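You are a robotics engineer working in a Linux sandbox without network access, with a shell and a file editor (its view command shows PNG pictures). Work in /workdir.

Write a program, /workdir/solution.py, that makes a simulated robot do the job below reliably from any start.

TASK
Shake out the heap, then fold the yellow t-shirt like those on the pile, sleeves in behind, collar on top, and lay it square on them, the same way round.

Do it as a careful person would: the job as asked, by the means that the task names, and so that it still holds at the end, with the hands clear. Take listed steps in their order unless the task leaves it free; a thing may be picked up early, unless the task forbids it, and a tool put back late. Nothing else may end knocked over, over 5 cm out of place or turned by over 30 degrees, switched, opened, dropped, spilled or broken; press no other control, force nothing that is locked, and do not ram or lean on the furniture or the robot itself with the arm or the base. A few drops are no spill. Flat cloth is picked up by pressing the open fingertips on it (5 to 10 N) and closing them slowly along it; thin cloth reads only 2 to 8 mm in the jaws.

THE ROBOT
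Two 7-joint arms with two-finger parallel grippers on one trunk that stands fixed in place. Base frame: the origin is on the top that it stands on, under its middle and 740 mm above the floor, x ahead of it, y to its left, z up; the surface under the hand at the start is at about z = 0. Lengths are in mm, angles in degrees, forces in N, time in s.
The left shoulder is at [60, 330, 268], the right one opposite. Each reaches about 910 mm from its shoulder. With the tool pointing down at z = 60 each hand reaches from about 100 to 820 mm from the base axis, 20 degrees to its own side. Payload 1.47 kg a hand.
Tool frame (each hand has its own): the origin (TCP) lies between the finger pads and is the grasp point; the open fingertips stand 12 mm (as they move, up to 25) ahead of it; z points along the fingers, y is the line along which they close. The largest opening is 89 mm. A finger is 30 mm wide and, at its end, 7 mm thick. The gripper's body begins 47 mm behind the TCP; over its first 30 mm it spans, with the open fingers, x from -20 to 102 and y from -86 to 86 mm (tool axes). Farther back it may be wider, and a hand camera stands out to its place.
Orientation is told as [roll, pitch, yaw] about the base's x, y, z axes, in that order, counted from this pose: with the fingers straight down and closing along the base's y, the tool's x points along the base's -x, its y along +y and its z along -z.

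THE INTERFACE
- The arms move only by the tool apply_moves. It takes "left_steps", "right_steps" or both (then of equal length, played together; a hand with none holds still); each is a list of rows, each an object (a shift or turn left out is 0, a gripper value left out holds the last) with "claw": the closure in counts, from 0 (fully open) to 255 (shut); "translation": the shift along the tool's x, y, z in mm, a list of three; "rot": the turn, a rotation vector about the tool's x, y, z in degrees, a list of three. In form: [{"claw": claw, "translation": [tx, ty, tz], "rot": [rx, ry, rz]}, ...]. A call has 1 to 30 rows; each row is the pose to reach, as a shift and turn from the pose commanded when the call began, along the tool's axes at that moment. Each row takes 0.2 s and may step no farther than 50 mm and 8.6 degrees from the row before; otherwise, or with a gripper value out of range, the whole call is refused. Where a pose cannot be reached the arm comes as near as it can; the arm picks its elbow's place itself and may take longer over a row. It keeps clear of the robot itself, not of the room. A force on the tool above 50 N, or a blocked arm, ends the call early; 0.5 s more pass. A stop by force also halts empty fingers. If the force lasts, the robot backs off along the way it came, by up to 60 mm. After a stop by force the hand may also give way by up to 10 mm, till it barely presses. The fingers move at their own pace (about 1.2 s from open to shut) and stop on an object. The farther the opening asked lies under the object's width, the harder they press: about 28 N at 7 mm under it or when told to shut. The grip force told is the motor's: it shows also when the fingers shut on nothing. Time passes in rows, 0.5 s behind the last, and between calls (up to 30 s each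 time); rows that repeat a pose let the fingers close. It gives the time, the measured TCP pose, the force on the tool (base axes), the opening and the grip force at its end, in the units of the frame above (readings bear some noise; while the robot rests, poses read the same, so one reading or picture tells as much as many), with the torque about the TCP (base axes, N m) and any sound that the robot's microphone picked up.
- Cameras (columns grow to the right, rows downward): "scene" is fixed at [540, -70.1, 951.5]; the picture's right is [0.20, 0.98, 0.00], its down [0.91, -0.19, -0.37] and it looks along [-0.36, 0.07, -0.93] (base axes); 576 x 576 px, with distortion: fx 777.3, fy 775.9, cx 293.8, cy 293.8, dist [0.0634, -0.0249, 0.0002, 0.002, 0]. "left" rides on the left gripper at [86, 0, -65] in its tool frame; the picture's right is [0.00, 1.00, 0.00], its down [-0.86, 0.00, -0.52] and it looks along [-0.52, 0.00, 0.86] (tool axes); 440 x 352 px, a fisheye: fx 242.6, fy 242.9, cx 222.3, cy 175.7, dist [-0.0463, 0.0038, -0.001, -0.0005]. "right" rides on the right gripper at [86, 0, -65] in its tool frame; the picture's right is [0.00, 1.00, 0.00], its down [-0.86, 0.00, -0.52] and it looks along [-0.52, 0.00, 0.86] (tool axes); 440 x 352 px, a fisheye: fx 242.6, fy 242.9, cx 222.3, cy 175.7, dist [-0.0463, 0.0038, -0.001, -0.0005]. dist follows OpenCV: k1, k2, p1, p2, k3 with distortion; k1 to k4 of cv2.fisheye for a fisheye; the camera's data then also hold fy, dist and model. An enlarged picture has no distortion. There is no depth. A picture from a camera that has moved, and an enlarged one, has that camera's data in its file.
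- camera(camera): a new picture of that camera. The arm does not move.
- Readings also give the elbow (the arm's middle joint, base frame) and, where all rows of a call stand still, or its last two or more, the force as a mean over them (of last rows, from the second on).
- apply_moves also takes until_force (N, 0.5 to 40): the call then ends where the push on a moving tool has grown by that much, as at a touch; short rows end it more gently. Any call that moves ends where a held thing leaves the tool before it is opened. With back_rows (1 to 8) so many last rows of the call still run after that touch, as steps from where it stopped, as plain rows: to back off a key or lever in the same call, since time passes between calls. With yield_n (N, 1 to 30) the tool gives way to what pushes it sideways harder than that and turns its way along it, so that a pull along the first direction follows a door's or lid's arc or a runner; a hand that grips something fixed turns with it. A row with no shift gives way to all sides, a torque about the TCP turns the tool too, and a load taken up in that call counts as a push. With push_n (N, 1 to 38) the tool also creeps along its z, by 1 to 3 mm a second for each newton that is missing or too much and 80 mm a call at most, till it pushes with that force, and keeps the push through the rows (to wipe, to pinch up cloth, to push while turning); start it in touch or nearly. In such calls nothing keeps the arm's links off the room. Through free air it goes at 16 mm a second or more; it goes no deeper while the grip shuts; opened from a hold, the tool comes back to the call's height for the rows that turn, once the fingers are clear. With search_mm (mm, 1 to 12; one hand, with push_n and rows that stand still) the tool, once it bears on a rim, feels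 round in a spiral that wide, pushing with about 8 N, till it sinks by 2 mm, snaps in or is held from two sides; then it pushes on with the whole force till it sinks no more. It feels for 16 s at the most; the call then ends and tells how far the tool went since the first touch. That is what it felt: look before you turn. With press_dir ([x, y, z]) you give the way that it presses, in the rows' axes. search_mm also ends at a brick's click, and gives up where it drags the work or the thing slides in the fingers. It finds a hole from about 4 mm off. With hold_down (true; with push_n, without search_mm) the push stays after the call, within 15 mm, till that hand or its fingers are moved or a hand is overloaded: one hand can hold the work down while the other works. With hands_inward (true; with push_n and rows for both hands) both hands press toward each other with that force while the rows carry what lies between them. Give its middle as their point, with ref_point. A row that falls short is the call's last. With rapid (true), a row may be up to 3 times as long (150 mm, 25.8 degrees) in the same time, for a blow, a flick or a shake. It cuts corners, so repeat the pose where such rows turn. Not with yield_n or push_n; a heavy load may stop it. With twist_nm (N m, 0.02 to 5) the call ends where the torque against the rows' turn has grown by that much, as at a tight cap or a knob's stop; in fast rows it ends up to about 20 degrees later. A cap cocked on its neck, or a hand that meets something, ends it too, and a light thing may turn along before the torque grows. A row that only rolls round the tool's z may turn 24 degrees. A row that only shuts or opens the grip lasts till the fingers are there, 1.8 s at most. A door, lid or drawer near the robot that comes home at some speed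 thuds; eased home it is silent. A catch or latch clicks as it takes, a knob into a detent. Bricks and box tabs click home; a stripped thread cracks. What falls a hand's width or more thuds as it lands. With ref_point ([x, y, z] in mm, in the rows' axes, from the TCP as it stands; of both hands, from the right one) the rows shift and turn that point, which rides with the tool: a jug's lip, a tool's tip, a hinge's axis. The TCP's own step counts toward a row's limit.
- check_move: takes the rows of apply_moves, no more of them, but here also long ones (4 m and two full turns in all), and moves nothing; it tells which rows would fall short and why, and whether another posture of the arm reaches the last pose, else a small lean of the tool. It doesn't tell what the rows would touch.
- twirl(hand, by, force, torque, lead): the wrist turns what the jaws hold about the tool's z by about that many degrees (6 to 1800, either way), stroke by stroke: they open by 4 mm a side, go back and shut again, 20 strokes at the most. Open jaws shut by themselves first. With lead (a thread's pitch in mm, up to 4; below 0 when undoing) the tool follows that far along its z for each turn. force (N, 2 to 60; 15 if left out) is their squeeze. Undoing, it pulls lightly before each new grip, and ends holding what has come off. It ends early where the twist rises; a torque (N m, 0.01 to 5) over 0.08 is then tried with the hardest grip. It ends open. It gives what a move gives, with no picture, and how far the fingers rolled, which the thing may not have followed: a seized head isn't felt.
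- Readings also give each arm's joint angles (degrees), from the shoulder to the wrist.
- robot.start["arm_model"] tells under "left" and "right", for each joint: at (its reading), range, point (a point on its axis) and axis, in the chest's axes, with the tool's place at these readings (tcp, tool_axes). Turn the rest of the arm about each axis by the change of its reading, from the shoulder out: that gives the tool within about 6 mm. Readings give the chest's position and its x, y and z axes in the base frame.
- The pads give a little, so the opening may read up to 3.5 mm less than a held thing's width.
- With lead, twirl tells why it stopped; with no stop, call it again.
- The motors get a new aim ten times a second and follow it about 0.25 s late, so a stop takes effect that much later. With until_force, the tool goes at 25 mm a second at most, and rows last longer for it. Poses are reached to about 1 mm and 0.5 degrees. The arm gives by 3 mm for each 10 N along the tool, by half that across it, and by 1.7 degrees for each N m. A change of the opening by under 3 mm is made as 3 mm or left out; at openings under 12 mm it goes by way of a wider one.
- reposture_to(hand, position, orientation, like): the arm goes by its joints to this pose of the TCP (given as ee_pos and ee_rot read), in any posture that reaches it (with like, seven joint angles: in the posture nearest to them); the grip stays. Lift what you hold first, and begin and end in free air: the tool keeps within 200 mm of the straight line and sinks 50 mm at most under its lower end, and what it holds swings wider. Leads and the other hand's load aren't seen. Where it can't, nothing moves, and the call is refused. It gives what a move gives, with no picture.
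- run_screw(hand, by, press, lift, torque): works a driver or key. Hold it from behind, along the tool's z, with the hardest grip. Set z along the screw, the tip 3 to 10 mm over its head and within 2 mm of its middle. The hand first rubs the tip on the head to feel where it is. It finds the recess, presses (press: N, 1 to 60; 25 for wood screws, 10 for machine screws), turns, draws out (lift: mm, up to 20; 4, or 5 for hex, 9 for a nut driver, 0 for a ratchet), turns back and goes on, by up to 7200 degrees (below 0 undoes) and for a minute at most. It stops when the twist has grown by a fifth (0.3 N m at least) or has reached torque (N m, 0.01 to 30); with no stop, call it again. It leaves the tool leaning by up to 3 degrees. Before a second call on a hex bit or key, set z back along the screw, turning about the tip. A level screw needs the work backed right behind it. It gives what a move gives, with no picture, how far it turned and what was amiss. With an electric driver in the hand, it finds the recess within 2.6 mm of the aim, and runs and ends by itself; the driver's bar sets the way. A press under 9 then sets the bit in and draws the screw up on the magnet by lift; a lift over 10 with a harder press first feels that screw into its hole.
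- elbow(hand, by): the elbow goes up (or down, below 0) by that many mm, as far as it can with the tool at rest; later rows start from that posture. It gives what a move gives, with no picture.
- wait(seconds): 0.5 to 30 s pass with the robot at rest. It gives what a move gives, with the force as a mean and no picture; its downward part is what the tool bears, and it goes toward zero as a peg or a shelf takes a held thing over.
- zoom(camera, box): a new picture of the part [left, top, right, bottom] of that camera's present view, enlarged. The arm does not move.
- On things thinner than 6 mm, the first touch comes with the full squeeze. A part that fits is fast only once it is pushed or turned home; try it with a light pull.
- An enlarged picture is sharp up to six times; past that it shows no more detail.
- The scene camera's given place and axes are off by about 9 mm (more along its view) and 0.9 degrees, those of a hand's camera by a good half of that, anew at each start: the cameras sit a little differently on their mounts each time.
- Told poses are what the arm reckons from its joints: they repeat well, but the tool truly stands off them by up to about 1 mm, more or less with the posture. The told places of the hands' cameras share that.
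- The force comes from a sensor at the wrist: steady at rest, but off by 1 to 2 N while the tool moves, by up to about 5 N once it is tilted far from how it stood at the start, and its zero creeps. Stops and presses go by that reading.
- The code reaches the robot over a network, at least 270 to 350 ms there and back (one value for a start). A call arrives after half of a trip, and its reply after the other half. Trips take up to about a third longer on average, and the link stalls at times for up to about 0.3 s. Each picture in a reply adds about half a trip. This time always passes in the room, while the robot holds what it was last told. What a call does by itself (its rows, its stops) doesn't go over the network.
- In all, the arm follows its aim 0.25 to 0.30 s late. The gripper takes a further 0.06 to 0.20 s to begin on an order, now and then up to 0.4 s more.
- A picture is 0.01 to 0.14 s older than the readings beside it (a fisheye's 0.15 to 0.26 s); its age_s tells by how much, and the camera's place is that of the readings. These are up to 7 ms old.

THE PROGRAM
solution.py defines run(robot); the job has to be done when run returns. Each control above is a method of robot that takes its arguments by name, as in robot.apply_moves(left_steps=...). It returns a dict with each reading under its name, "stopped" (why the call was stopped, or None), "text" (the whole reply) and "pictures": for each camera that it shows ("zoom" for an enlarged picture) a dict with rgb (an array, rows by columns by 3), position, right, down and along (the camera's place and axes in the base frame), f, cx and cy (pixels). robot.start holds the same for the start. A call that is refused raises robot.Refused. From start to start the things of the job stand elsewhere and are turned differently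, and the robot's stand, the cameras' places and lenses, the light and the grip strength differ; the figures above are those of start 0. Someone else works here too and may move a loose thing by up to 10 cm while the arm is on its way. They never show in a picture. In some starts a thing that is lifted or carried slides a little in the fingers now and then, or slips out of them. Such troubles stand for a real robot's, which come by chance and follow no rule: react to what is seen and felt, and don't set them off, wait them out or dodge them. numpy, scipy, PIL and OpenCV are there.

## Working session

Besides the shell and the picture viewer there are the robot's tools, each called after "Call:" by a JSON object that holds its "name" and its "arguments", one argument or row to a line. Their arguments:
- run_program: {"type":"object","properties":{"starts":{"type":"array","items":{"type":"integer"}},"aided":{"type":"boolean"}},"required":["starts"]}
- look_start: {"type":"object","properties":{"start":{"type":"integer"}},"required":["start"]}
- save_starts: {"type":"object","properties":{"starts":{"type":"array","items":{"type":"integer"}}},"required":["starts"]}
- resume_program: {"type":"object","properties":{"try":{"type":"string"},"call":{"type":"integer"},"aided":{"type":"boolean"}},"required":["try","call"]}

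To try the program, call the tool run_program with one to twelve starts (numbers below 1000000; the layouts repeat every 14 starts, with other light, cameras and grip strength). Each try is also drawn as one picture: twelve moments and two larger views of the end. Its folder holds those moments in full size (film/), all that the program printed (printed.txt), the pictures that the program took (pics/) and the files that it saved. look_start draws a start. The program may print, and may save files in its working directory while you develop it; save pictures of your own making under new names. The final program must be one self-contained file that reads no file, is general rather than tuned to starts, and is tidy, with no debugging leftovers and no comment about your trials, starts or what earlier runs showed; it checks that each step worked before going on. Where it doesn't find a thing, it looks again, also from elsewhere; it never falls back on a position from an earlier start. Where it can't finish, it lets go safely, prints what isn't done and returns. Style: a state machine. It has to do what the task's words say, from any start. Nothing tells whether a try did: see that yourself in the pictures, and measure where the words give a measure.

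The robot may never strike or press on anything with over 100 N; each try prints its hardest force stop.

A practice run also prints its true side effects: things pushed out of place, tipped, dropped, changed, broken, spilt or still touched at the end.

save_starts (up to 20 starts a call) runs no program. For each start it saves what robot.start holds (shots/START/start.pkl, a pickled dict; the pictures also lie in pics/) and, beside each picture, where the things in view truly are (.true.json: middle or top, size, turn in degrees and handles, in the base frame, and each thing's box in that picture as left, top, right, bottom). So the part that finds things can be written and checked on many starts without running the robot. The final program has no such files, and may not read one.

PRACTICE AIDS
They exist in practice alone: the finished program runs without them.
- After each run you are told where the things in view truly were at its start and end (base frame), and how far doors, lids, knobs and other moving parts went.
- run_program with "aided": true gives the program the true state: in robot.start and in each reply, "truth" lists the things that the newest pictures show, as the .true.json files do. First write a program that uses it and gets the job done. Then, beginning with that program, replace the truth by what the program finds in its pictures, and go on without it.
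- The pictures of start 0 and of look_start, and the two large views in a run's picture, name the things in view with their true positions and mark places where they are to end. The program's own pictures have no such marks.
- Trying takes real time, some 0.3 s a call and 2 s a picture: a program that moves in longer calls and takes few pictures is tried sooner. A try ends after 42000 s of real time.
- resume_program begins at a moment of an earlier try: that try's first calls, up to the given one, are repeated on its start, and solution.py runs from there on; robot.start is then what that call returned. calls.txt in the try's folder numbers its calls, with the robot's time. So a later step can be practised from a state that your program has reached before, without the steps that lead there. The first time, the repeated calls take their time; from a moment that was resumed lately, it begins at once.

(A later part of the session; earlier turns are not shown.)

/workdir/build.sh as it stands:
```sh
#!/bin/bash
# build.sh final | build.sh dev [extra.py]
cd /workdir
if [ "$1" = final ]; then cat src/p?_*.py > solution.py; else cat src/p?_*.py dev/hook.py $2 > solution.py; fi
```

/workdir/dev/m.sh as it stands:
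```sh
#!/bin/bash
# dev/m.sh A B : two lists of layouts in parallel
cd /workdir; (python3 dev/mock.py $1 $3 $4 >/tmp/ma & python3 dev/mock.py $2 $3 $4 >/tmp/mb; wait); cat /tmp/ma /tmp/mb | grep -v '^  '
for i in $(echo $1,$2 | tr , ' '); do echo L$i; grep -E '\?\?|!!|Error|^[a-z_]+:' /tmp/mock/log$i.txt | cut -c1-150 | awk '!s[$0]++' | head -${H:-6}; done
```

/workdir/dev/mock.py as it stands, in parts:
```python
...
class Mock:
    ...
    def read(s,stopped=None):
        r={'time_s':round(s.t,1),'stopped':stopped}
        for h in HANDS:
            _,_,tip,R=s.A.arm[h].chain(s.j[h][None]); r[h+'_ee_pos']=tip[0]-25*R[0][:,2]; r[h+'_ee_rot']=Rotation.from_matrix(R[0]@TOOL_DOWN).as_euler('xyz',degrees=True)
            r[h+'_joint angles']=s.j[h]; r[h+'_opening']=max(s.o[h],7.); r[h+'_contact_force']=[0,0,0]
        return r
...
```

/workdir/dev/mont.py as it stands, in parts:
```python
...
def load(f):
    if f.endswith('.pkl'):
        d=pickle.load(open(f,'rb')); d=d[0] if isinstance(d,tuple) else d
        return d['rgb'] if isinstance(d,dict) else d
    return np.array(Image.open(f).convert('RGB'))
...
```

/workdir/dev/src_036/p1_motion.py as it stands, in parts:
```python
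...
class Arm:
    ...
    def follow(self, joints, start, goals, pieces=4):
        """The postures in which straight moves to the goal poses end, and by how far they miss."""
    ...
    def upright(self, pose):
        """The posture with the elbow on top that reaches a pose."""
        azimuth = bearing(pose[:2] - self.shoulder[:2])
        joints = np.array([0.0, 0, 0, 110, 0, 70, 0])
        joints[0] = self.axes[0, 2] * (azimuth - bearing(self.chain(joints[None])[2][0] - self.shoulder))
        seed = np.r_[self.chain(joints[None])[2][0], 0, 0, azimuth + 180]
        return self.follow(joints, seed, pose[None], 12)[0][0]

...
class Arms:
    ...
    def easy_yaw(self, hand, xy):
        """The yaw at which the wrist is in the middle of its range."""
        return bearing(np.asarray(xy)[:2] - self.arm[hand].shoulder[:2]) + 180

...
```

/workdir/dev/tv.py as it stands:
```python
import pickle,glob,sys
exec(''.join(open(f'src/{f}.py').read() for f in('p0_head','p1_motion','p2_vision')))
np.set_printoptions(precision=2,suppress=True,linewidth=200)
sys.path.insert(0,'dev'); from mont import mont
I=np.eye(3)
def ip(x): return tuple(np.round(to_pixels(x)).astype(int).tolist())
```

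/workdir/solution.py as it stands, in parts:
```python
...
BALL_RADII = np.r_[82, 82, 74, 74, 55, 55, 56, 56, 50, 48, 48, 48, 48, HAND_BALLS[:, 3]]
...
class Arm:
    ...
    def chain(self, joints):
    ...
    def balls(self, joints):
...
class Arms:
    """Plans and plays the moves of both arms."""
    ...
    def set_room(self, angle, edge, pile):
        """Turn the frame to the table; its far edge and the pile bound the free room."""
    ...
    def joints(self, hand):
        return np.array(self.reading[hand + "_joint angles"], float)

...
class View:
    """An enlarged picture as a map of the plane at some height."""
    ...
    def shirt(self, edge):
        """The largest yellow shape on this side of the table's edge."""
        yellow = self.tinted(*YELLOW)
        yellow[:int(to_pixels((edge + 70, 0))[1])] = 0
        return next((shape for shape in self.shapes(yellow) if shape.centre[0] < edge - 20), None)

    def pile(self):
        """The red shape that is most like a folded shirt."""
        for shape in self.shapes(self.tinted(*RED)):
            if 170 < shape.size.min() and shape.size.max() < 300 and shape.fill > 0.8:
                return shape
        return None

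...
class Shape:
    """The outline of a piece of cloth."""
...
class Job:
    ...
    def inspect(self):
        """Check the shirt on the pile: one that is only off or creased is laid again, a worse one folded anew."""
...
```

```bash
cd /workdir && ./build.sh final && cp solution.py /tmp/sol_final.py && grep -h "   edge" runs/03[3-6]_start{210,238,252,266,280,224,196,182,168,154,140}/log.txt 2>/dev/null | cut -c1-100; cat shots/238/pics/*scene.true.json | python3 -c "
import json,sys
for x in json.load(sys.stdin): print({k:v for k,v in x.items() if k not in('box','own_corners')})" | cut -c1-330; grep -i -B1 -A3 "wall" runs/036_start238/printed.txt | head -20; cat > /tmp/w.py <<'E'
import sys,pickle,numpy as np
sys.path.insert(0,'/tmp')
from sol_final import *
np.set_printoptions(precision=2,suppress=True,linewidth=200)
class R: pass
def arms(s):
    r=R(); r.start=pickle.load(open(f'/workdir/shots/{s}/start.pkl','rb')); A=Arms(r); A.set_room(45,404,None); return A
def show(n,s,q=None):
    A=arms(s); a=A.arm['right']; q=A.joints('right') if q is None else np.array(q,float)
    b=a.balls(q[None])[0]; P,X,_,_=a.chain(q[None]); w=b[4:,0]-BALL_RADII[4:]
    print(n,s,'minx %.0f ball %d'%(w.min(),w.argmin()+4),'elbow',P[0,3].round(),'axis',X[0,3],'fore',X[0,4])
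show('BLOCK',140,[-43,-24,27,104,18,91,52]); show('BLOCK',210,[-40,-32,29,114,22,90,79]); show('BLOCK',238,[-38,-30,29,114,18,90,88]); show('BLOCK',42,[-41,-30,28,109,19,94,78]); show('BLOCK',84,[-41,-30,28,109,20,94,80])
show('ok',154,[-7,-7,1,102,0,85,-7]); show('ok',140,[-34,-7,26,101,3,85,-9])
for s in range(0,281,14):
    if s!=14: show('start',s)
E
python3 /tmp/w.py
```

```text
   edge 403 mid -168 pile [ 145.2 -529.6] 217 246 [-1.  -0.1] {'left': array([ -0. ,   0.2,  -0.4,  
   edge 405 mid -167 pile [ 146.1 -528.9] 218 248 [-1.  -0.1] {'left': array([  0.4,  -0.6,  -0.4,  
   edge 400 mid -168 pile [ 145.  -528.6] 216 245 [-1.  -0.1] {'left': array([0. , 0.1, 0. , 0.7, 2.
   edge 401 mid -166 pile [ 148.8 -526.3] 215 244 [-1.  -0.1] {'left': array([ 0.5,  0. , -0.1,  1.1
   edge 402 mid -167 pile [ 147.2 -529.1] 217 247 [-1.  -0.1] {'left': array([ 0. , -0.9, -0.5, -6.8
   edge 403 mid -166 pile [ 147.8 -528.1] 215 243 [-1.  -0.1] {'left': array([ 0. , -0.6, -0.3, -4.7
BLOCK 140 minx -257 ball 7 elbow [-170. -198.  555.] axis [ 0.88  0.45 -0.18] fore [ 0.47 -0.87  0.13]
BLOCK 210 minx -261 ball 7 elbow [-176. -158.  541.] axis [ 0.84  0.49 -0.26] fore [ 0.52 -0.85  0.08]
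BLOCK 238 minx -263 ball 7 elbow [-179. -167.  545.] axis [ 0.82  0.52 -0.24] fore [ 0.55 -0.83  0.05]
BLOCK 42 minx -260 ball 7 elbow [-174. -168.  545.] axis [ 0.85  0.47 -0.23] fore [ 0.5  -0.85  0.14]
BLOCK 84 minx -260 ball 7 elbow [-174. -168.  545.] axis [ 0.85  0.47 -0.23] fore [ 0.5  -0.85  0.14]
ok 154 minx -263 ball 7 elbow [-180. -288.  565.] axis [ 0.78  0.63 -0.  ] fore [ 0.63 -0.77 -0.09]
ok 140 minx -251 ball 5 elbow [-167. -282.  565.] axis [ 0.8   0.6  -0.05] fore [ 0.59 -0.8  -0.08]
start 0 minx -265 ball 5 elbow [-168. -410.  533.] axis [0.31 0.86 0.41] fore [ 0.94 -0.34  0.  ]
start 28 minx -286 ball 5 elbow [-204. -307.  564.] axis [0.48 0.87 0.11] fore [ 0.85 -0.43 -0.3 ]
start 42 minx -220 ball 4 elbow [ -93. -100.  487.] axis [ 0.8   0.24 -0.55] fore [ 0.4  -0.9   0.18]
start 56 minx -284 ball 5 elbow [-201. -300.  564.] axis [0.51 0.86 0.09] fore [ 0.85 -0.49 -0.17]
start 70 minx -294 ball 5 elbow [-213. -262.  565.] axis [ 0.38  0.92 -0.01] fore [ 0.91 -0.38 -0.17]
start 84 minx -222 ball 4 elbow [ -96. -101.  489.] axis [ 0.79  0.26 -0.55] fore [ 0.42 -0.89  0.17]
start 98 minx -286 ball 5 elbow [-202. -300.  565.] axis [0.45 0.89 0.09] fore [ 0.87 -0.41 -0.26]
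start 112 minx -262 ball 5 elbow [-165. -434.  519.] axis [0.38 0.8  0.47] fore [ 0.93 -0.31 -0.22]
start 126 minx -245 ball 4 elbow [-139. -434.  514.] axis [0.33 0.82 0.46] fore [ 0.94 -0.34 -0.05]
start 140 minx -195 ball 4 elbow [ -33. -143.  482.] axis [ 0.76  0.12 -0.63] fore [ 0.27 -0.95  0.16]
start 154 minx -199 ball 4 elbow [ -38. -213.  516.] axis [ 0.72  0.42 -0.55] fore [ 0.39 -0.9  -0.18]
start 168 minx -281 ball 5 elbow [-194. -300.  565.] axis [0.44 0.9  0.08] fore [ 0.85 -0.39 -0.35]
start 182 minx -292 ball 5 elbow [-210. -252.  564.] axis [ 0.41  0.91 -0.05] fore [ 0.9  -0.41 -0.14]
start 196 minx -291 ball 5 elbow [-209. -300.  564.] axis [0.42 0.9  0.1 ] fore [ 0.91 -0.41 -0.09]
start 210 minx -221 ball 4 elbow [-93. -83. 472.] axis [ 0.75  0.27 -0.61] fore [ 0.37 -0.93  0.05]
start 224 minx -269 ball 5 elbow [-178. -309.  563.] axis [0.48 0.87 0.07] fore [ 0.84 -0.44 -0.3 ]
start 238 minx -234 ball 4 elbow [-126. -101.  500.] axis [ 0.77  0.38 -0.51] fore [ 0.46 -0.89  0.03]
start 252 minx -254 ball 5 elbow [-154. -421.  525.] axis [0.36 0.83 0.42] fore [ 0.92 -0.39 -0.04]
start 266 minx -282 ball 5 elbow [-200. -287.  565.] axis [0.54 0.84 0.05] fore [ 0.8  -0.49 -0.35]
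start 280 minx -284 ball 5 elbow [-195. -425.  526.] axis [0.18 0.85 0.49] fore [ 0.98 -0.21 -0.01]Traceback (most recent call last):
  File "<string>", line 3, in <module>
    for x in json.load(sys.stdin): print({k:v for k,v in x.items() if k not in('box','own_corners')})
                                                         ^^^^^^^
AttributeError: 'str' object has no attribute 'items'
```

```bash
cd /workdir && cat > /tmp/w2.py <<'E'
exec(open('/tmp/w.py').read().split("show('BLOCK',140")[0])
def minx(a,q):
    P,X,_,_=a.chain(q); ax=np.abs(X[:,3,0]); return P[:,3,0]-110*ax-45*np.sqrt(1-ax**2)
for pose in ([500,-380,340,0,0,180.],[540,-330,340,0,0,180.],[540,-330,340,-6,0,180.],[560,-300,340,0,0,180.],[560,-330,340,-5,0,180.]):
    out=[]
    for s in range(0,281,14):
        if s==14: continue
        A=arms(s); a=A.arm['right']; A.set_room(0,None,None); q=A.arm['right'].upright(np.array(pose))
        m=minx(a,np.linspace(A.joints('right'),q,11))+297
        out.append('%d:%.0f/%.0f'%(s,m[0],m[1:].min()))
    print(pose,'end %.0f'%m[-1],*out)
E
python3 /tmp/w2.py; cat dev/m2.sh; sed -n 1,200p dev/mock.py
```

```text
[500, -380, 340, 0, 0, 180.0] end 3 0:52/3 28:1/-2 42:89/-16 56:1/-1 70:0/1 84:86/-16 98:6/1 112:49/3 126:79/3 140:151/-11 154:149/-0 168:14/4 182:1/1 196:0/-2 210:92/-18 224:27/4 238:58/-16 252:61/3 266:0/-0 280:38/3
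[540, -330, 340, 0, 0, 180.0] end 36 0:52/36 28:1/4 42:89/-9 56:1/5 70:0/5 84:86/-9 98:6/9 112:49/36 126:79/36 140:151/-2 154:149/14 168:14/16 182:1/5 196:0/4 210:92/-11 224:27/27 238:58/-9 252:61/36 266:0/4 280:38/36
[540, -330, 340, -6, 0, 180.0] end 59 0:52/58 28:1/7 42:89/-3 56:1/8 70:0/8 84:86/-3 98:6/12 112:49/57 126:79/59 140:151/4 154:149/20 168:14/19 182:1/8 196:0/7 210:92/-4 224:27/30 238:58/-4 252:61/58 266:0/7 280:38/49
[560, -300, 340, 0, 0, 180.0] end 58 0:52/58 28:1/7 42:89/-6 56:1/7 70:0/7 84:86/-5 98:6/11 112:49/58 126:79/58 140:151/2 154:149/20 168:14/19 182:1/7 196:0/7 210:92/-7 224:27/30 238:58/-6 252:61/58 266:0/7 280:38/51
[560, -330, 340, -5, 0, 180.0] end 70 0:52/59 28:1/9 42:89/-1 56:1/9 70:0/9 84:86/-1 98:6/13 112:49/57 126:79/70 140:151/6 154:149/21 168:14/21 182:1/9 196:0/9 210:92/-2 224:27/32 238:58/-1 252:61/67 266:0/9 280:38/49
#!/bin/bash
# dev/m2.sh A B [k=v ..]: like m.sh, with the clearances
cd /workdir; (python3 dev/mock.py $1 $3 $4 $5 >/tmp/ma & python3 dev/mock.py $2 $3 $4 $5 >/tmp/mb; wait); cat /tmp/ma /tmp/mb | sed "s/'//g" | cut -c1-420
for i in $(echo $1,$2 | tr , ' '); do echo L$i; grep -E '\?\?|!!|Error|^[a-z_]+:' /tmp/mock/log$i.txt | cut -c1-150 | awk '!s[$0]++' | head -${H:-6}; done
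"kinematic mock with scripted cloth outlines, to catch bugs and check reach"
import pickle,sys,os,time
src=open(os.environ.get('SRC','/workdir/solution.py')).read(); exec(src)
LAY={0:(45,403,(143,-528),185,(265,-276)),1:(0,503,(256,-484),177,(369,-226)),3:(0,503,(281,-333),179,(359,-59)),4:(0,503,(285,-330),186,(360,-55)),6:(0,503,(264,-434),176,(313,-166)),7:(0,453,(172,-569),188,(311,-318)),8:(0,453,(198,-584),179,(269,-308)),10:(0,503,(296,-334),179,(344,-24)),11:(0,453,(216,-575),184,(303,-295)),12:(0,503,(320,-339),172,(386,-54))}
HALF=np.array([(0,177),(290,177),(295,215),(360,260),(438,138),(462,78),(478,58),(458,25),(458,0)],float); SHIRT=np.vstack([HALF,HALF[::-1]*[1,-1]])
HEAP=np.array([(118,-62),(80,30),(10,95),(-22,104),(-60,50),(-80,20),(-119,0),(-100,-30),(-50,-70),(30,-95),(70,-80)],float)
class Mock:
    mock=True
    class Refused(Exception): pass
    def __init__(s,S,flip=False):
        s.start=pickle.load(open(f'/workdir/shots/{S}/start.pkl','rb')); s.L=LAY[S]; s.A=Arms(s); s.j={h:s.A.joints(h) for h in HANDS}; s.t=0; s.o={h:88. for h in HANDS}; s.done=[]; s.flip=flip
        s.B=Arms(s); w=heading(s.L[3]); s.B.set_room(s.L[0],s.L[1],Shape(np.round(to_pixels([np.array(s.L[2])+a*w+b*leftward(w) for a,b in((114,101),(114,-101),(-114,-101),(-114,101))])).astype(np.int32)[:,None])); s.low=(99,'');s.lean={}
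    def read(s,stopped=None):
        r={'time_s':round(s.t,1),'stopped':stopped}
        for h in HANDS:
            _,_,tip,R=s.A.arm[h].chain(s.j[h][None]); r[h+'_ee_pos']=tip[0]-25*R[0][:,2]; r[h+'_ee_rot']=Rotation.from_matrix(R[0]@TOOL_DOWN).as_euler('xyz',degrees=True)
            r[h+'_joint angles']=s.j[h]; r[h+'_opening']=max(s.o[h],7.); r[h+'_contact_force']=[0,0,0]
        return r
    def watch(s):
        b={h:s.B.arm[h].balls(s.j[h][None]) for h in HANDS}; st=s.spy.state
        g=[gaps(b['left'],BALL_RADII,b['right'],BALL_RADII)[0,0]]+[s.B.room_gap(b[h])[0] for h in HANDS]
        ln=[np.degrees(np.arccos(-s.A.arm[h].chain(s.j[h][None])[3][0][2,2].clip(-1,1))) for h in HANDS]
        if min(g)<2: print('   LOW',st,np.round(g),why(s.B,Plan({h:np.r_[s.B.arm[h].chain(s.j[h][None])[2][0],0,0,0] for h in HANDS},s.j)))
        e=s.lean.setdefault(st,[99,99,99,0,0]); s.lean[st]=[min(a,int(x)) for a,x in zip(e,g)]+[max(a,int(x)) for a,x in zip(e[3:],ln)]
    def apply_moves(s,rapid=False,until_force=None,**k):
        base={h:s.A.arm[h].chain(s.j[h][None])[2:] for h in HANDS}; n=len(next(iter(k.values()))); assert n<=30; prev={h:(np.zeros(3),np.zeros(3)) for h in HANDS}
        for i in range(n):
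            for key,rows in k.items():
                h=key[:-6]; row=rows[i]; R0=base[h][1][0]; t=np.array(row['translation']); rv=np.array(row['rot'])
                da=np.degrees((Rotation.from_rotvec(prev[h][1],degrees=True).inv()*Rotation.from_rotvec(rv,degrees=True)).magnitude())
                if np.linalg.norm(t-prev[h][0])>50*(3 if rapid else 1) or da>8.6*(3 if rapid else 1): raise s.Refused(f'row too long {np.linalg.norm(t-prev[h][0])} {da}')
                prev[h]=(t,rv); R=R0@Rotation.from_rotvec(rv,degrees=True).as_matrix(); tip=base[h][0][0]-25*R0[:,2]+R0@t+25*R[:,2]
                for it in range(4):
                    P,ax,p,Rc=s.A.arm[h].chain(s.j[h][None]); e=np.r_[(tip-p[0])/300,Rotation.from_matrix(R@Rc[0].T).as_rotvec()]
                    J=np.c_[np.cross(ax[0],p[0]-P[0])/300,ax[0]].T; s.j[h]=s.j[h]+np.degrees(np.linalg.pinv(J,1e-3)@e)*(.5 if it==0 else 1)
                    lim=np.array(s.start['arm_model'][h]['range']); s.j[h]=np.clip(s.j[h],lim[:,0],lim[:,1])
                if 'claw' in row: s.o[h]=88.8*(1-row['claw']/255)
            s.t+=.2; s.watch()
            if until_force and abs(np.diff([(s.B.arm[h].chain(s.j[h][None])[2])[0,1] for h in HANDS]))>{'spread':450,'take_edge':328}.get(s.prev,380): s.t+=.85; return s.read('touch')
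        s.t+=.85; return s.read()
    def check_move(s,**k): return {'text':'every row is in reach','stopped':None}
    def reposture_to(s,hand,position,orientation,like):
        a=s.j[hand].copy()
        for f in np.linspace(0,1,10): s.j[hand]=a+f*(np.array(like)-a); s.watch()
        s.t+=3; return s.read()
    def zoom(s,camera,box):
        ang,E,pc,pw,hc=s.L; j=s.spy.job; st=s.spy.state; im=np.zeros((1400,1700,3),np.uint8); im[:]=(35,60,35)
        def poly(P,c): cv2.fillPoly(im,[np.round(np.c_[800-np.array(P)[:,1],900-np.array(P)[:,0]]).astype(np.int32)],c)
        rect=lambda a,b,c,d:[(a,c),(b,c),(b,d),(a,d)]
        poly(rect(E-700,E,-900,800),(90,125,150)); poly(rect(E-480,E-30,pc[1]+415,pc[1]+990),(65,100,70))
        for k in range(9): poly(rect(E-455+50*k,E-453+50*k,pc[1]+440,pc[1]+965),(110,140,110)); poly(rect(E-455,E-55,pc[1]+440+50*k,pc[1]+442+50*k),(110,140,110))
        C=j.middle or 0; x0=(j.fold_line or 0)+float(os.environ.get('DX',-10)); Y=(170,125,35); last=[x for x in s.done if x not in('assess','survey','let_go')]
        if st!='assess' and st not in s.done[-1:]: pass
        prev=s.prev if st=='assess' else None
        if st=='spread': sg=1 if s.o['left']<20 else -1; poly([(E-170,C+240*sg),(E-110,C-100*sg),(E-190,C-220*sg),(E-240,C-100*sg)],Y)
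        elif st=='take_sleeve': poly(np.clip(SHIRT,[200,-999],999)+[E-462-49+float(os.environ.get("SX",0)),C+np.clip(40-C,0,40)+float(os.environ.get("SY",0))],Y)
        elif prev=='shake_out': poly((np.array([(0,177),(0,-177),(-260,-177),(-300,-230),(-330,-170),(-330,170),(-300,230),(-260,177)])@Rotation.from_euler('z',12,degrees=True).as_matrix()[:2,:2])+[E-85,C],Y)
        elif prev=='lay_and_fold_near_side':
            poly(np.clip(SHIRT[:,::-1],[-105,-999],999)+[x0+105,C-200],Y)
            if s.flip: poly(rect(x0+80,x0+125,C+80,C+125),(150,50,40)); s.flip=False
        elif prev=='fold_far_side': poly(np.clip(SHIRT[:,::-1],[-100,-999],[100,999])*np.c_[1+SHIRT[:,0]/5500,SHIRT[:,0]*0+1]+[x0+108,C-200],Y)
        elif prev=='fold_in_half': poly(rect(x0,x0+210,C+30,C+275),Y)
        elif st in('assess','survey'): poly(HEAP+hc,Y)
        _,_,tip,R=s.B.arm[camera].chain(s.j[camera][None]); R=R[0]; pos=tip[0]+R@[86,0,-90]; ax=np.array([R@[0,1,0],R@[-.856,0,-.517],R@[-.517,0,.856]])
        K=np.array([[197.5,0,225],[0,197.5,291],[0,0,1]]); Hm=lambda z:K@ax@np.c_[[0,-1,0],[-1,0,0],np.array([900,800,z])-pos]
        out=cv2.warpPerspective(im,Hm(0),(440,440)); im[:]=0; w=heading(pw); poly([np.array(pc)+a*w+b*leftward(w) for a,b in rect(-114,114,-101,101)],(130,50,40)); poly([np.array(pc)+a*w+b*leftward(w) for a,b in rect(60,64,-40,40)],(80,30,25))
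        top=cv2.warpPerspective(im,Hm(40),(440,440)); out=np.where(top[...,:1]>60,top,out); F=s.B.frame; s.t+=.5
        return {**s.read(),'pictures':{'zoom':dict(rgb=out,position=F.T@pos,right=F.T@ax[0],down=F.T@ax[1],along=F.T@ax[2],f=197.5,cx=225,cy=291)}}
    prev=None
if __name__=='__main__':
    os.makedirs('/tmp/mock',exist_ok=True); os.chdir('/tmp/mock')
    for kv in sys.argv[2:]: k,v=kv.split('='); globals()[k]=eval(v)
    for S in sys.argv[1].split(','):
        m=Mock(int(S.rstrip('f')),S.endswith('f')); t=time.time(); out=sys.stdout; sys.stdout=open(f'/tmp/mock/log{S}.txt','w')
        Spy.__setattr__=lambda s,k,v:(setattr(m,'prev',s.__dict__.get('state')) if k=='state' else None,object.__setattr__(s,k,v))[0]
        MOST_STEPS=int(os.environ.get('N',20)); run(m); sys.stdout.close(); sys.stdout=out; L=open(f'/tmp/mock/log{S}.txt').read().split('\n')
        print(S,f'cpu {time.time()-t:.0f} sim {m.t:.0f}',' '.join(l[3:12] for l in L if (l.startswith('==') or 'short' in l) and 'assess' not in l),'|',L[-2][:150]); print('    ',{k[:8]:v for k,v in m.lean.items()})
```

```bash
cd /workdir && cat > /tmp/w3.py <<'E'
exec(open('/tmp/w.py').read().split("show('BLOCK',140")[0])
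def minx(a,q):
    P,X,_,_=a.chain(q); ax=np.abs(X[:,3,0]); return P[:,3,0]-110*ax-45*np.sqrt(1-ax**2)
print(arms(0).arm['right'].limits.T)
for pose in ([540,-330,340,-6,0,180.],[550,-340,340,-6,0,180.],):
    out=[]
    for s in range(0,281,14):
        if s==14: continue
        A=arms(s); a=A.arm['right']; A.set_room(0,None,None); b=A.arm['right']; q=b.upright(np.array(pose)); p=A.pose['right']
        g=np.r_[pose[:5],p[5]+A.easy_yaw('right',pose)-A.easy_yaw('right',p)]
        Q,miss=b.follow(A.joints('right'),p,np.linspace(p,g,11),8)
        m=minx(a,Q)+297; m2=minx(a,np.linspace(Q[-1],q,11))+297
        out.append('%d:%.0f/%.0f/%.0f'%(s,m[0],m[1:].min(),m2.min()))
    print(pose,'end %.0f'%m2[-1],*out)
E
python3 /tmp/w3.py
```

```text
[[-175. -116. -175.   42. -175.  -95. -175.]
 [ 175.  118.  175.  178.  175.  178.  175.]]
[540, -330, 340, -6, 0, 180.0] end 59 0:52/28/28 28:2/5/59 42:89/96/20 56:1/6/59 70:0/3/58 84:86/93/21 98:6/9/59 112:48/28/28 126:79/30/30 140:151/154/14 154:148/147/19 168:14/15/59 182:1/4/59 196:0/4/59 210:92/101/20 224:26/28/59 238:58/65/29 252:61/30/30 266:-0/4/58 280:38/29/29
[550, -340, 340, -6, 0, 180.0] end 64 0:52/33/33 28:2/6/64 42:89/97/20 56:1/7/64 70:0/4/64 84:86/94/21 98:6/9/64 112:48/33/33 126:79/35/35 140:151/155/15 154:148/148/19 168:14/16/64 182:1/5/64 196:0/4/64 210:92/101/20 224:26/28/64 238:58/66/25 252:61/34/34 266:-0/5/64 280:38/32/35
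```

```bash
cd /workdir && ls runs/036_start230 | tail -22; grep -A12 "== pat" runs/036_start230/log.txt | cut -c1-220; grep "   edge" runs/036_start*/log.txt | cut -c1-110; cat dev/res.py; cat dev/peek.py; cat dev/views.py
```

```text
film
film.png
log.txt
pics
printed.txt
solution.py
v01_survey.pkl
v02_assess.pkl
v03_spread.pkl
v04_assess.pkl
v05_take_sleeve.pkl
v06_assess.pkl
v07_assess.pkl
v08_assess.pkl
v09_assess.pkl
v10_assess.pkl
v11_carry.pkl
v12_carry.pkl
v13_assess.pkl
v14_carry.pkl
v15_carry.pkl
v16_inspect.pkl
== pat
   #98 t=319.9 [2572] apply l [470, 350, 354] F[0, 0, 0] o41.0 r [382, -511, 176] F[0, 0, 0] o41.0  
      plan worst 30 now 45 elbow err 2 0 lean [  0.   0. 180.] [-8.  0. 86.]
   #99 t=325.4 [2635] apply l [470, 350, 354] F[0, 0, 0] o41.0 r [356, -493, 105] F[0, 0, 0] o50.7  
   #100 t=330.8 [2702] apply l [470, 350, 354] F[0, 0, 0] o41.0 r [255, -378, 138] F[0, -1, 0] o50.7  
      plan worst 20 now 16 elbow err 0 5 lean [  0.   0. 180.] [-12.   1. 176.]
== inspect
   #101 t=332.9 [2728] apply l [470, 350, 354] F[0, 0, 0] o41.0 r [310, -436, 366] F[0, 0, 0] o88.9  
      plan worst 22 now 23 elbow err 0 3 lean [  0.   0. 180.] [  0.   8. 153.]
   #102 pic v16_inspect ([[161, -513, 50], [183, -345, 46], [233, -405, 64], [261, -480, 49]], [139.0, -416.0, 35.0], 0.29, 74.0)
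   insp size 243 217 rough 4 flare 10 fill 0.91 print 1818 edges fold 7 collar 2 sides 2 -0 ang 0.8 red 3 crease 0 None
The shirt lies folded on the pile.
runs/036_start225/log.txt:   edge 503 mid -25 pile [ 256.  -485.4] 215 247 [-1.  0.] {'left': array([-0.1, -0.
runs/036_start226/log.txt:   edge 504 mid -25 pile [ 280.5 -434.5] 213 247 [-1.  0.] {'left': array([0.1, 0.1,
runs/036_start228/log.txt:   edge 504 mid 21 pile [ 285.3 -331.2] 216 245 [-1.  -0.1] {'left': array([-0.1, -0
runs/036_start230/log.txt:   edge 504 mid -25 pile [ 265.5 -435.8] 213 244 [-1.   0.1] {'left': array([ 0.3, -
runs/036_start231/log.txt:   edge 453 mid -25 pile [ 169.7 -572.4] 217 246 [-1.  -0.1] {'left': array([-0.4,  
runs/036_start233/log.txt:   edge 504 mid -25 pile [ 280.1 -436.9] 216 245 [-1. -0.] {'left': array([ 0.1, -0.
runs/036_start235/log.txt:   edge 454 mid -25 pile [ 218.3 -577.9] 214 241 [-1.  -0.1] {'left': array([ 0.1, -
runs/036_start236/log.txt:   edge 503 mid 16 pile [ 321.  -341.5] 214 244 [-1.   0.1] {'left': array([-0.1, -0
runs/036_start238/log.txt:   edge 405 mid -167 pile [ 146.1 -528.9] 218 248 [-1.  -0.1] {'left': array([  0.4,
runs/036_start252/log.txt:   edge 400 mid -168 pile [ 145.  -528.6] 216 245 [-1.  -0.1] {'left': array([0. , 0
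runs/036_start266/log.txt:   edge 401 mid -166 pile [ 148.8 -526.3] 215 244 [-1.  -0.1] {'left': array([ 0.5, 
runs/036_start280/log.txt:   edge 402 mid -167 pile [ 147.2 -529.1] 217 247 [-1.  -0.1] {'left': array([ 0. , 
"python3 dev/res.py RUNDIRS : last lines and close views of the inspect pictures"
import sys,glob,cv2,pickle,numpy as np,subprocess; sys.path.insert(0,'/workdir/dev'); from mont import mont
exec(open('/workdir/solution.py').read())
ims=[];n=[]
for r in sys.argv[1:]:
  for f in sorted(glob.glob(f'{r}/v*inspect.pkl')):
    d=pickle.load(open(f,'rb')); T=d['truth'].get('yellow t-shirt'); m=d['mem']; v=View(d['pic'],d['frame'],52); s=v.shirt(d["edge"]); pile=Shape(m['pile'][:,None]); P=d['truth'].get('folded red t-shirt'); im=v.rgb.copy(); ip=lambda x:tuple(np.round(to_pixels(x)).astype(int).tolist())
    if s is None: continue
    extra=''
    if T and P:
        c=np.array(P['centre'][:2]); w=heading(P['yaw']); A=np.array([w,leftward(w)]); C=(np.array(T['corners'])[:,:2]-c)@A.T; o=(np.array(T['own_corners'])[:,:2]-c)@A.T
        extra='true box %s %s top %.0f hemsep %.0f neck %s'%(C.min(0).round()+[107,122],C.max(0).round()-[107,122],T['top_z'],np.linalg.norm(o[0]-o[1]),((np.array(T['neck'][:2])-c)@A.T).round())
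    print(r[-12:],insp(s,v,pile,m['collar_way'],m['length'],m['width']),extra)
    x,y=ip(pile.centre); ims.append(im[y-105:y+105,x-100:x+100]); n.append(r[-12:])
k=min(len(ims),5); mont([cv2.resize(i,None,fx=2,fy=2,interpolation=cv2.INTER_CUBIC) for i in ims],n,k,min(400,1600//k))
import glob,re,pickle,sys
exec(open('/workdir/solution.py').read())
sys.path.insert(0,'/workdir/dev')
ims=[]
for f in sorted(sum((glob.glob(f'/workdir/runs/{r}_*/v*inspect.pkl') for r in sys.argv[1:]),[])):
    v=pickle.load(open(f,'rb')); V=View(v['pic'],v['frame'],52); s=V.shirt(v['edge'])
    if s is None: continue
    light=np.log(V.light+8.0); seams=np.maximum(cv2.GaussianBlur(light,(0,0),2.2)-cv2.GaussianBlur(light,(0,0),0.8),0)*cv2.erode(s.mask,disc(5))
    c=to_pixels(s.centre).astype(int); im=np.clip(seams*2500,0,255).astype(np.uint8); im=np.dstack([im]*3); im[s.pixels[:,1],s.pixels[:,0]]=(0,0,255)
    im=cv2.resize(im[c[1]-100:c[1]+100,c[0]-100:c[0]+100],(300,300)); cv2.putText(im,f[14:26],(2,12),0,.45,(0,255,0)); ims.append(im)
while len(ims)%6: ims.append(ims[0]*0)
cv2.imwrite('/tmp/m0.png',np.vstack([np.hstack(ims[i:i+6]) for i in range(0,len(ims),6)]))
"python3 dev/views.py COLS W files... : top-down maps of saved views"
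exec(open('/workdir/dev/tv.py').read())
def topview(f,h=None,box=eval(__import__("os").environ.get("BOX","560,20,330,-400"))):
    d=pickle.load(open(f,'rb')); h=h or (50 if 'inspect' in f else 4)
    v=View(d['pic'],d['frame'],h); im=v.rgb.copy()
    T=d['truth'].get('yellow t-shirt')
    if T:
        for k,c in enumerate(T['own_corners']): cv2.circle(im,ip((d['frame']@c)[:2]),4,[(255,0,0),(255,0,255),(0,255,255),(0,0,255)][k],-1)
        cv2.circle(im,ip((d['frame']@T['neck'])[:2]),4,(255,255,255),-1)
    a=ip((box[0],box[2])); b=ip((box[1],box[3])); return im[a[1]:b[1],a[0]:b[0]]
if __name__=='__main__':
    fs=sys.argv[3:]
    mont([topview(f) for f in fs],[f.split('start')[-1].replace('.pkl','') for f in fs],int(sys.argv[1]),int(sys.argv[2]))
```

```bash
cd /workdir && python3 - <<'E'
import pickle,cv2,numpy as np
ims=[]
for f in('230/v14_carry','230/v16_inspect','226/v01_survey','228/v01_survey'):
    d=pickle.load(open(f'runs/036_start{f}.pkl','rb')); ims.append(cv2.resize(d['pic']['rgb'],(700,590))[...,::-1])
cv2.imwrite('/tmp/m0.png',np.vstack([np.hstack(ims[:2]),np.hstack(ims[2:])]))
E
```

```text
(no output)
```

View /tmp/m0.png

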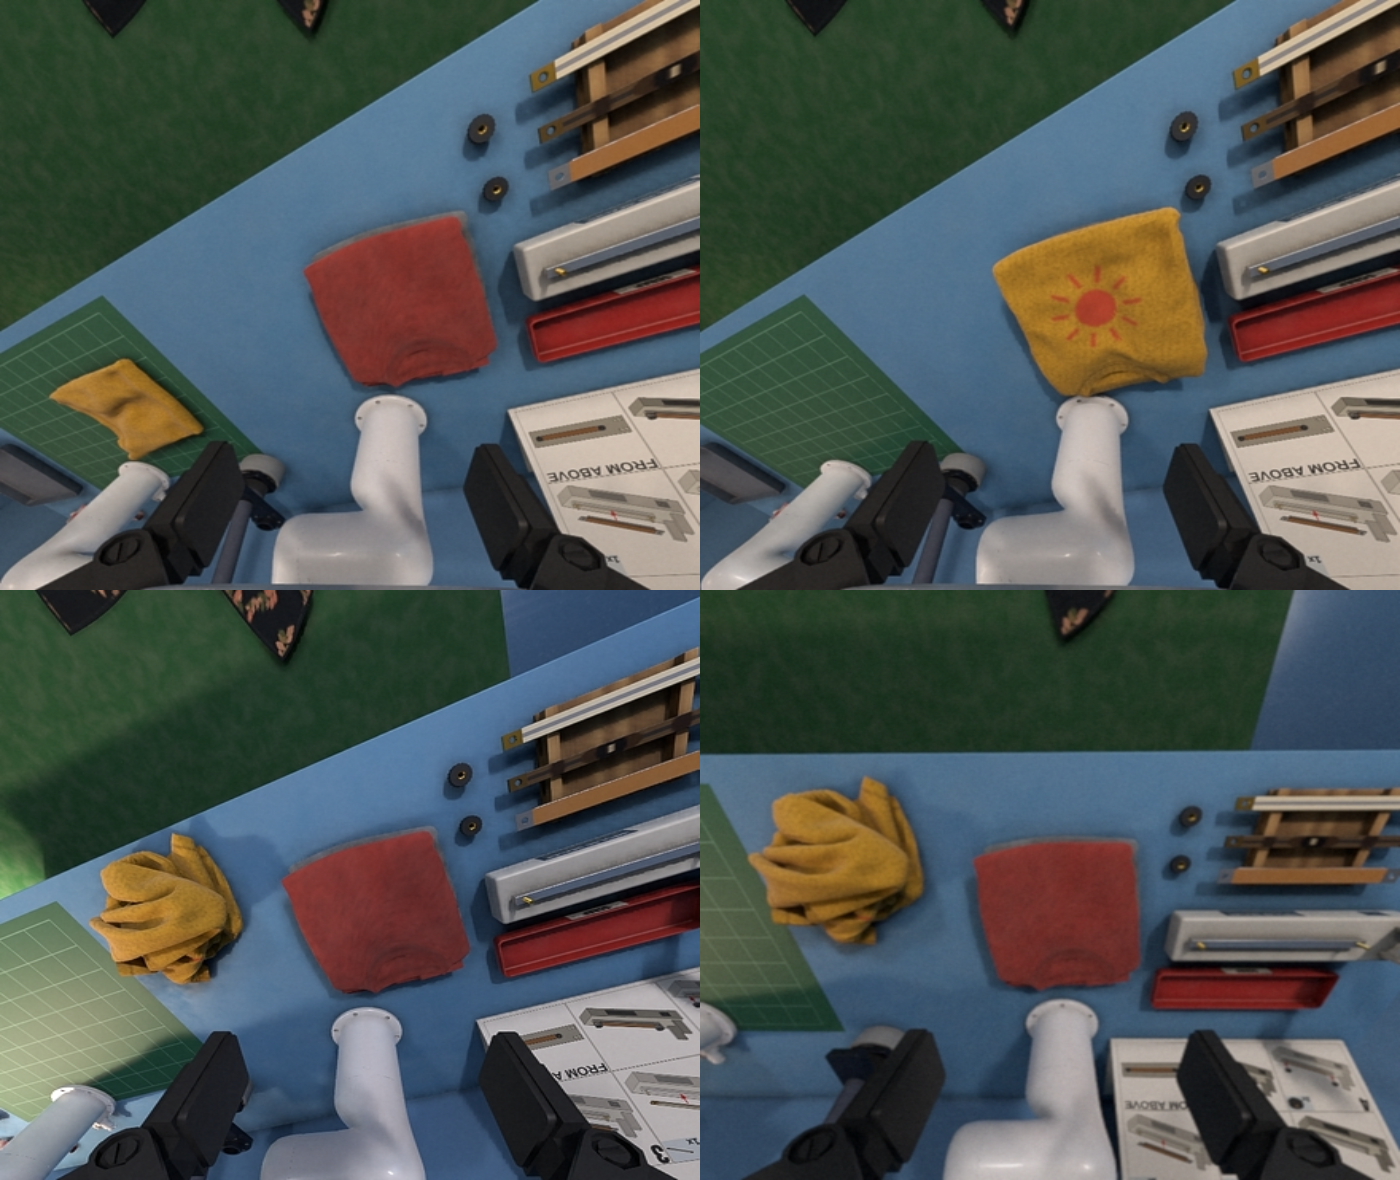

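```bash
cd /workdir && ./build.sh dev && cat > /tmp/st.py <<'E'
import glob,pickle,re
exec(open('/workdir/solution.py').read())
for f in sorted(glob.glob('/workdir/runs/0[23][0-9]_*/v*inspect.pkl')):
    d=pickle.load(open(f,'rb')); 
    if 'mem' not in d: continue
    m=d['mem']; st=(d['frame']@[60,-330,0])[:2]; pile=Shape(m['pile'][:,None])
    dp=np.linalg.norm(pile.points-st,axis=1).min()
    if dp>140: continue
    o=[]
    for z in(52,8):
        s=View(d['pic'],d['frame'],z).shirt(d['edge'])
        o.append(s and round(np.linalg.norm(s.points-st,axis=1).min()))
    s=View(d['pic'],d['frame'],52).shirt(d['edge'])
    if not s: continue
    w=m['collar_way']; sp=(s.points-pile.centre-2*w)@w; L=m['length']+6
    T=d['truth'].get('yellow t-shirt')
    print(f[14:-12],int(re.findall(r'start(\d+)',f)[0])%14,'pile %.0f'%dp,o,'edges fold %.0f collar %.0f'%(sp.min()+L/2,sp.max()-L/2),T and T['neck'])
E
python3 /tmp/st.py; grep -il "touched" runs/*/*.txt | head
```

```text
020_start143/v15 3 pile 115 [110, 84] edges fold -4 collar -5 [178.0, -357.0, 45.0]
020_start144/v13 4 pile 117 [115, 91] edges fold -3 collar -1 [180.0, -347.0, 46.0]
022_start143/v02 3 pile 115 [119, 94] edges fold -7 collar -3 [179.0, -340.0, 48.0]
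024_start155/v18 1 pile 125 [108, 78] edges fold 7 collar 5 [134.0, -475.0, 39.0]
024_start155/v19 1 pile 125 [107, 77] edges fold 14 collar -1 [139.0, -475.0, 43.0]
024_start156/v14 2 pile 126 [109, 78] edges fold 9 collar 2 [160.0, -430.0, 41.0]
024_start157/v13 3 pile 119 [107, 80] edges fold 6 collar -1 [169.0, -353.0, 43.0]
028_start171/v13 3 pile 114 [103, 74] edges fold 0 collar 0 [160.0, -343.0, 41.0]
028_start172/v16 4 pile 116 [115, 88] edges fold 4 collar -6 [171.0, -331.0, 43.0]
028_start172/v17 4 pile 116 [106, 81] edges fold 10 collar 4 [168.0, -333.0, 46.0]
028_start174/v13 6 pile 112 [102, 71] edges fold 1 collar -4 [153.0, -434.0, 43.0]
028_start177/v15 9 pile 122 [107, 76] edges fold 3 collar 3 [165.0, -445.0, 43.0]
030_start174/v02 6 pile 112 [104, 73] edges fold 5 collar -3 [154.0, -442.0, 43.0]
030_start174/v03 6 pile 112 [104, 73] edges fold 0 collar -3 [153.0, -442.0, 43.0]
034_start174/v02 6 pile 112 [102, 72] edges fold -2 collar -4 [152.0, -430.0, 43.0]
035_start197/v13 1 pile 123 [113, 85] edges fold 3 collar -2 [138.0, -494.0, 41.0]
035_start198/v13 2 pile 127 [105, 73] edges fold 2 collar 8 [159.0, -418.0, 40.0]
035_start199/v21 3 pile 116 [110, 84] edges fold 3 collar -6 [170.0, -353.0, 45.0]
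035_start201/v15 5 pile 123 [111, 81] edges fold 3 collar 1 [158.0, -442.0, 38.0]
035_start206/v13 10 pile 129 [124, 97] edges fold -0 collar -4 [180.0, -335.0, 43.0]
035_start209/v13 13 pile 115 [96, 65] edges fold -1 collar 1 [162.0, -432.0, 43.0]
036_start225/v16 1 pile 122 [117, 87] edges fold -5 collar -11 [148.0, -483.0, 43.0]
036_start226/v15 2 pile 124 [113, 83] edges fold 4 collar 2 [159.0, -448.0, 41.0]
036_start228/v13 4 pile 115 [104, 77] edges fold -4 collar -1 [174.0, -351.0, 43.0]
036_start228/v14 4 pile 115 [100, 72] edges fold 6 collar 1 [169.0, -358.0, 44.0]
036_start230/v16 6 pile 113 [96, 65] edges fold 5 collar -0 [139.0, -416.0, 35.0]
036_start233/v13 9 pile 120 [107, 76] edges fold 8 collar -2 [153.0, -459.0, 32.0]
```

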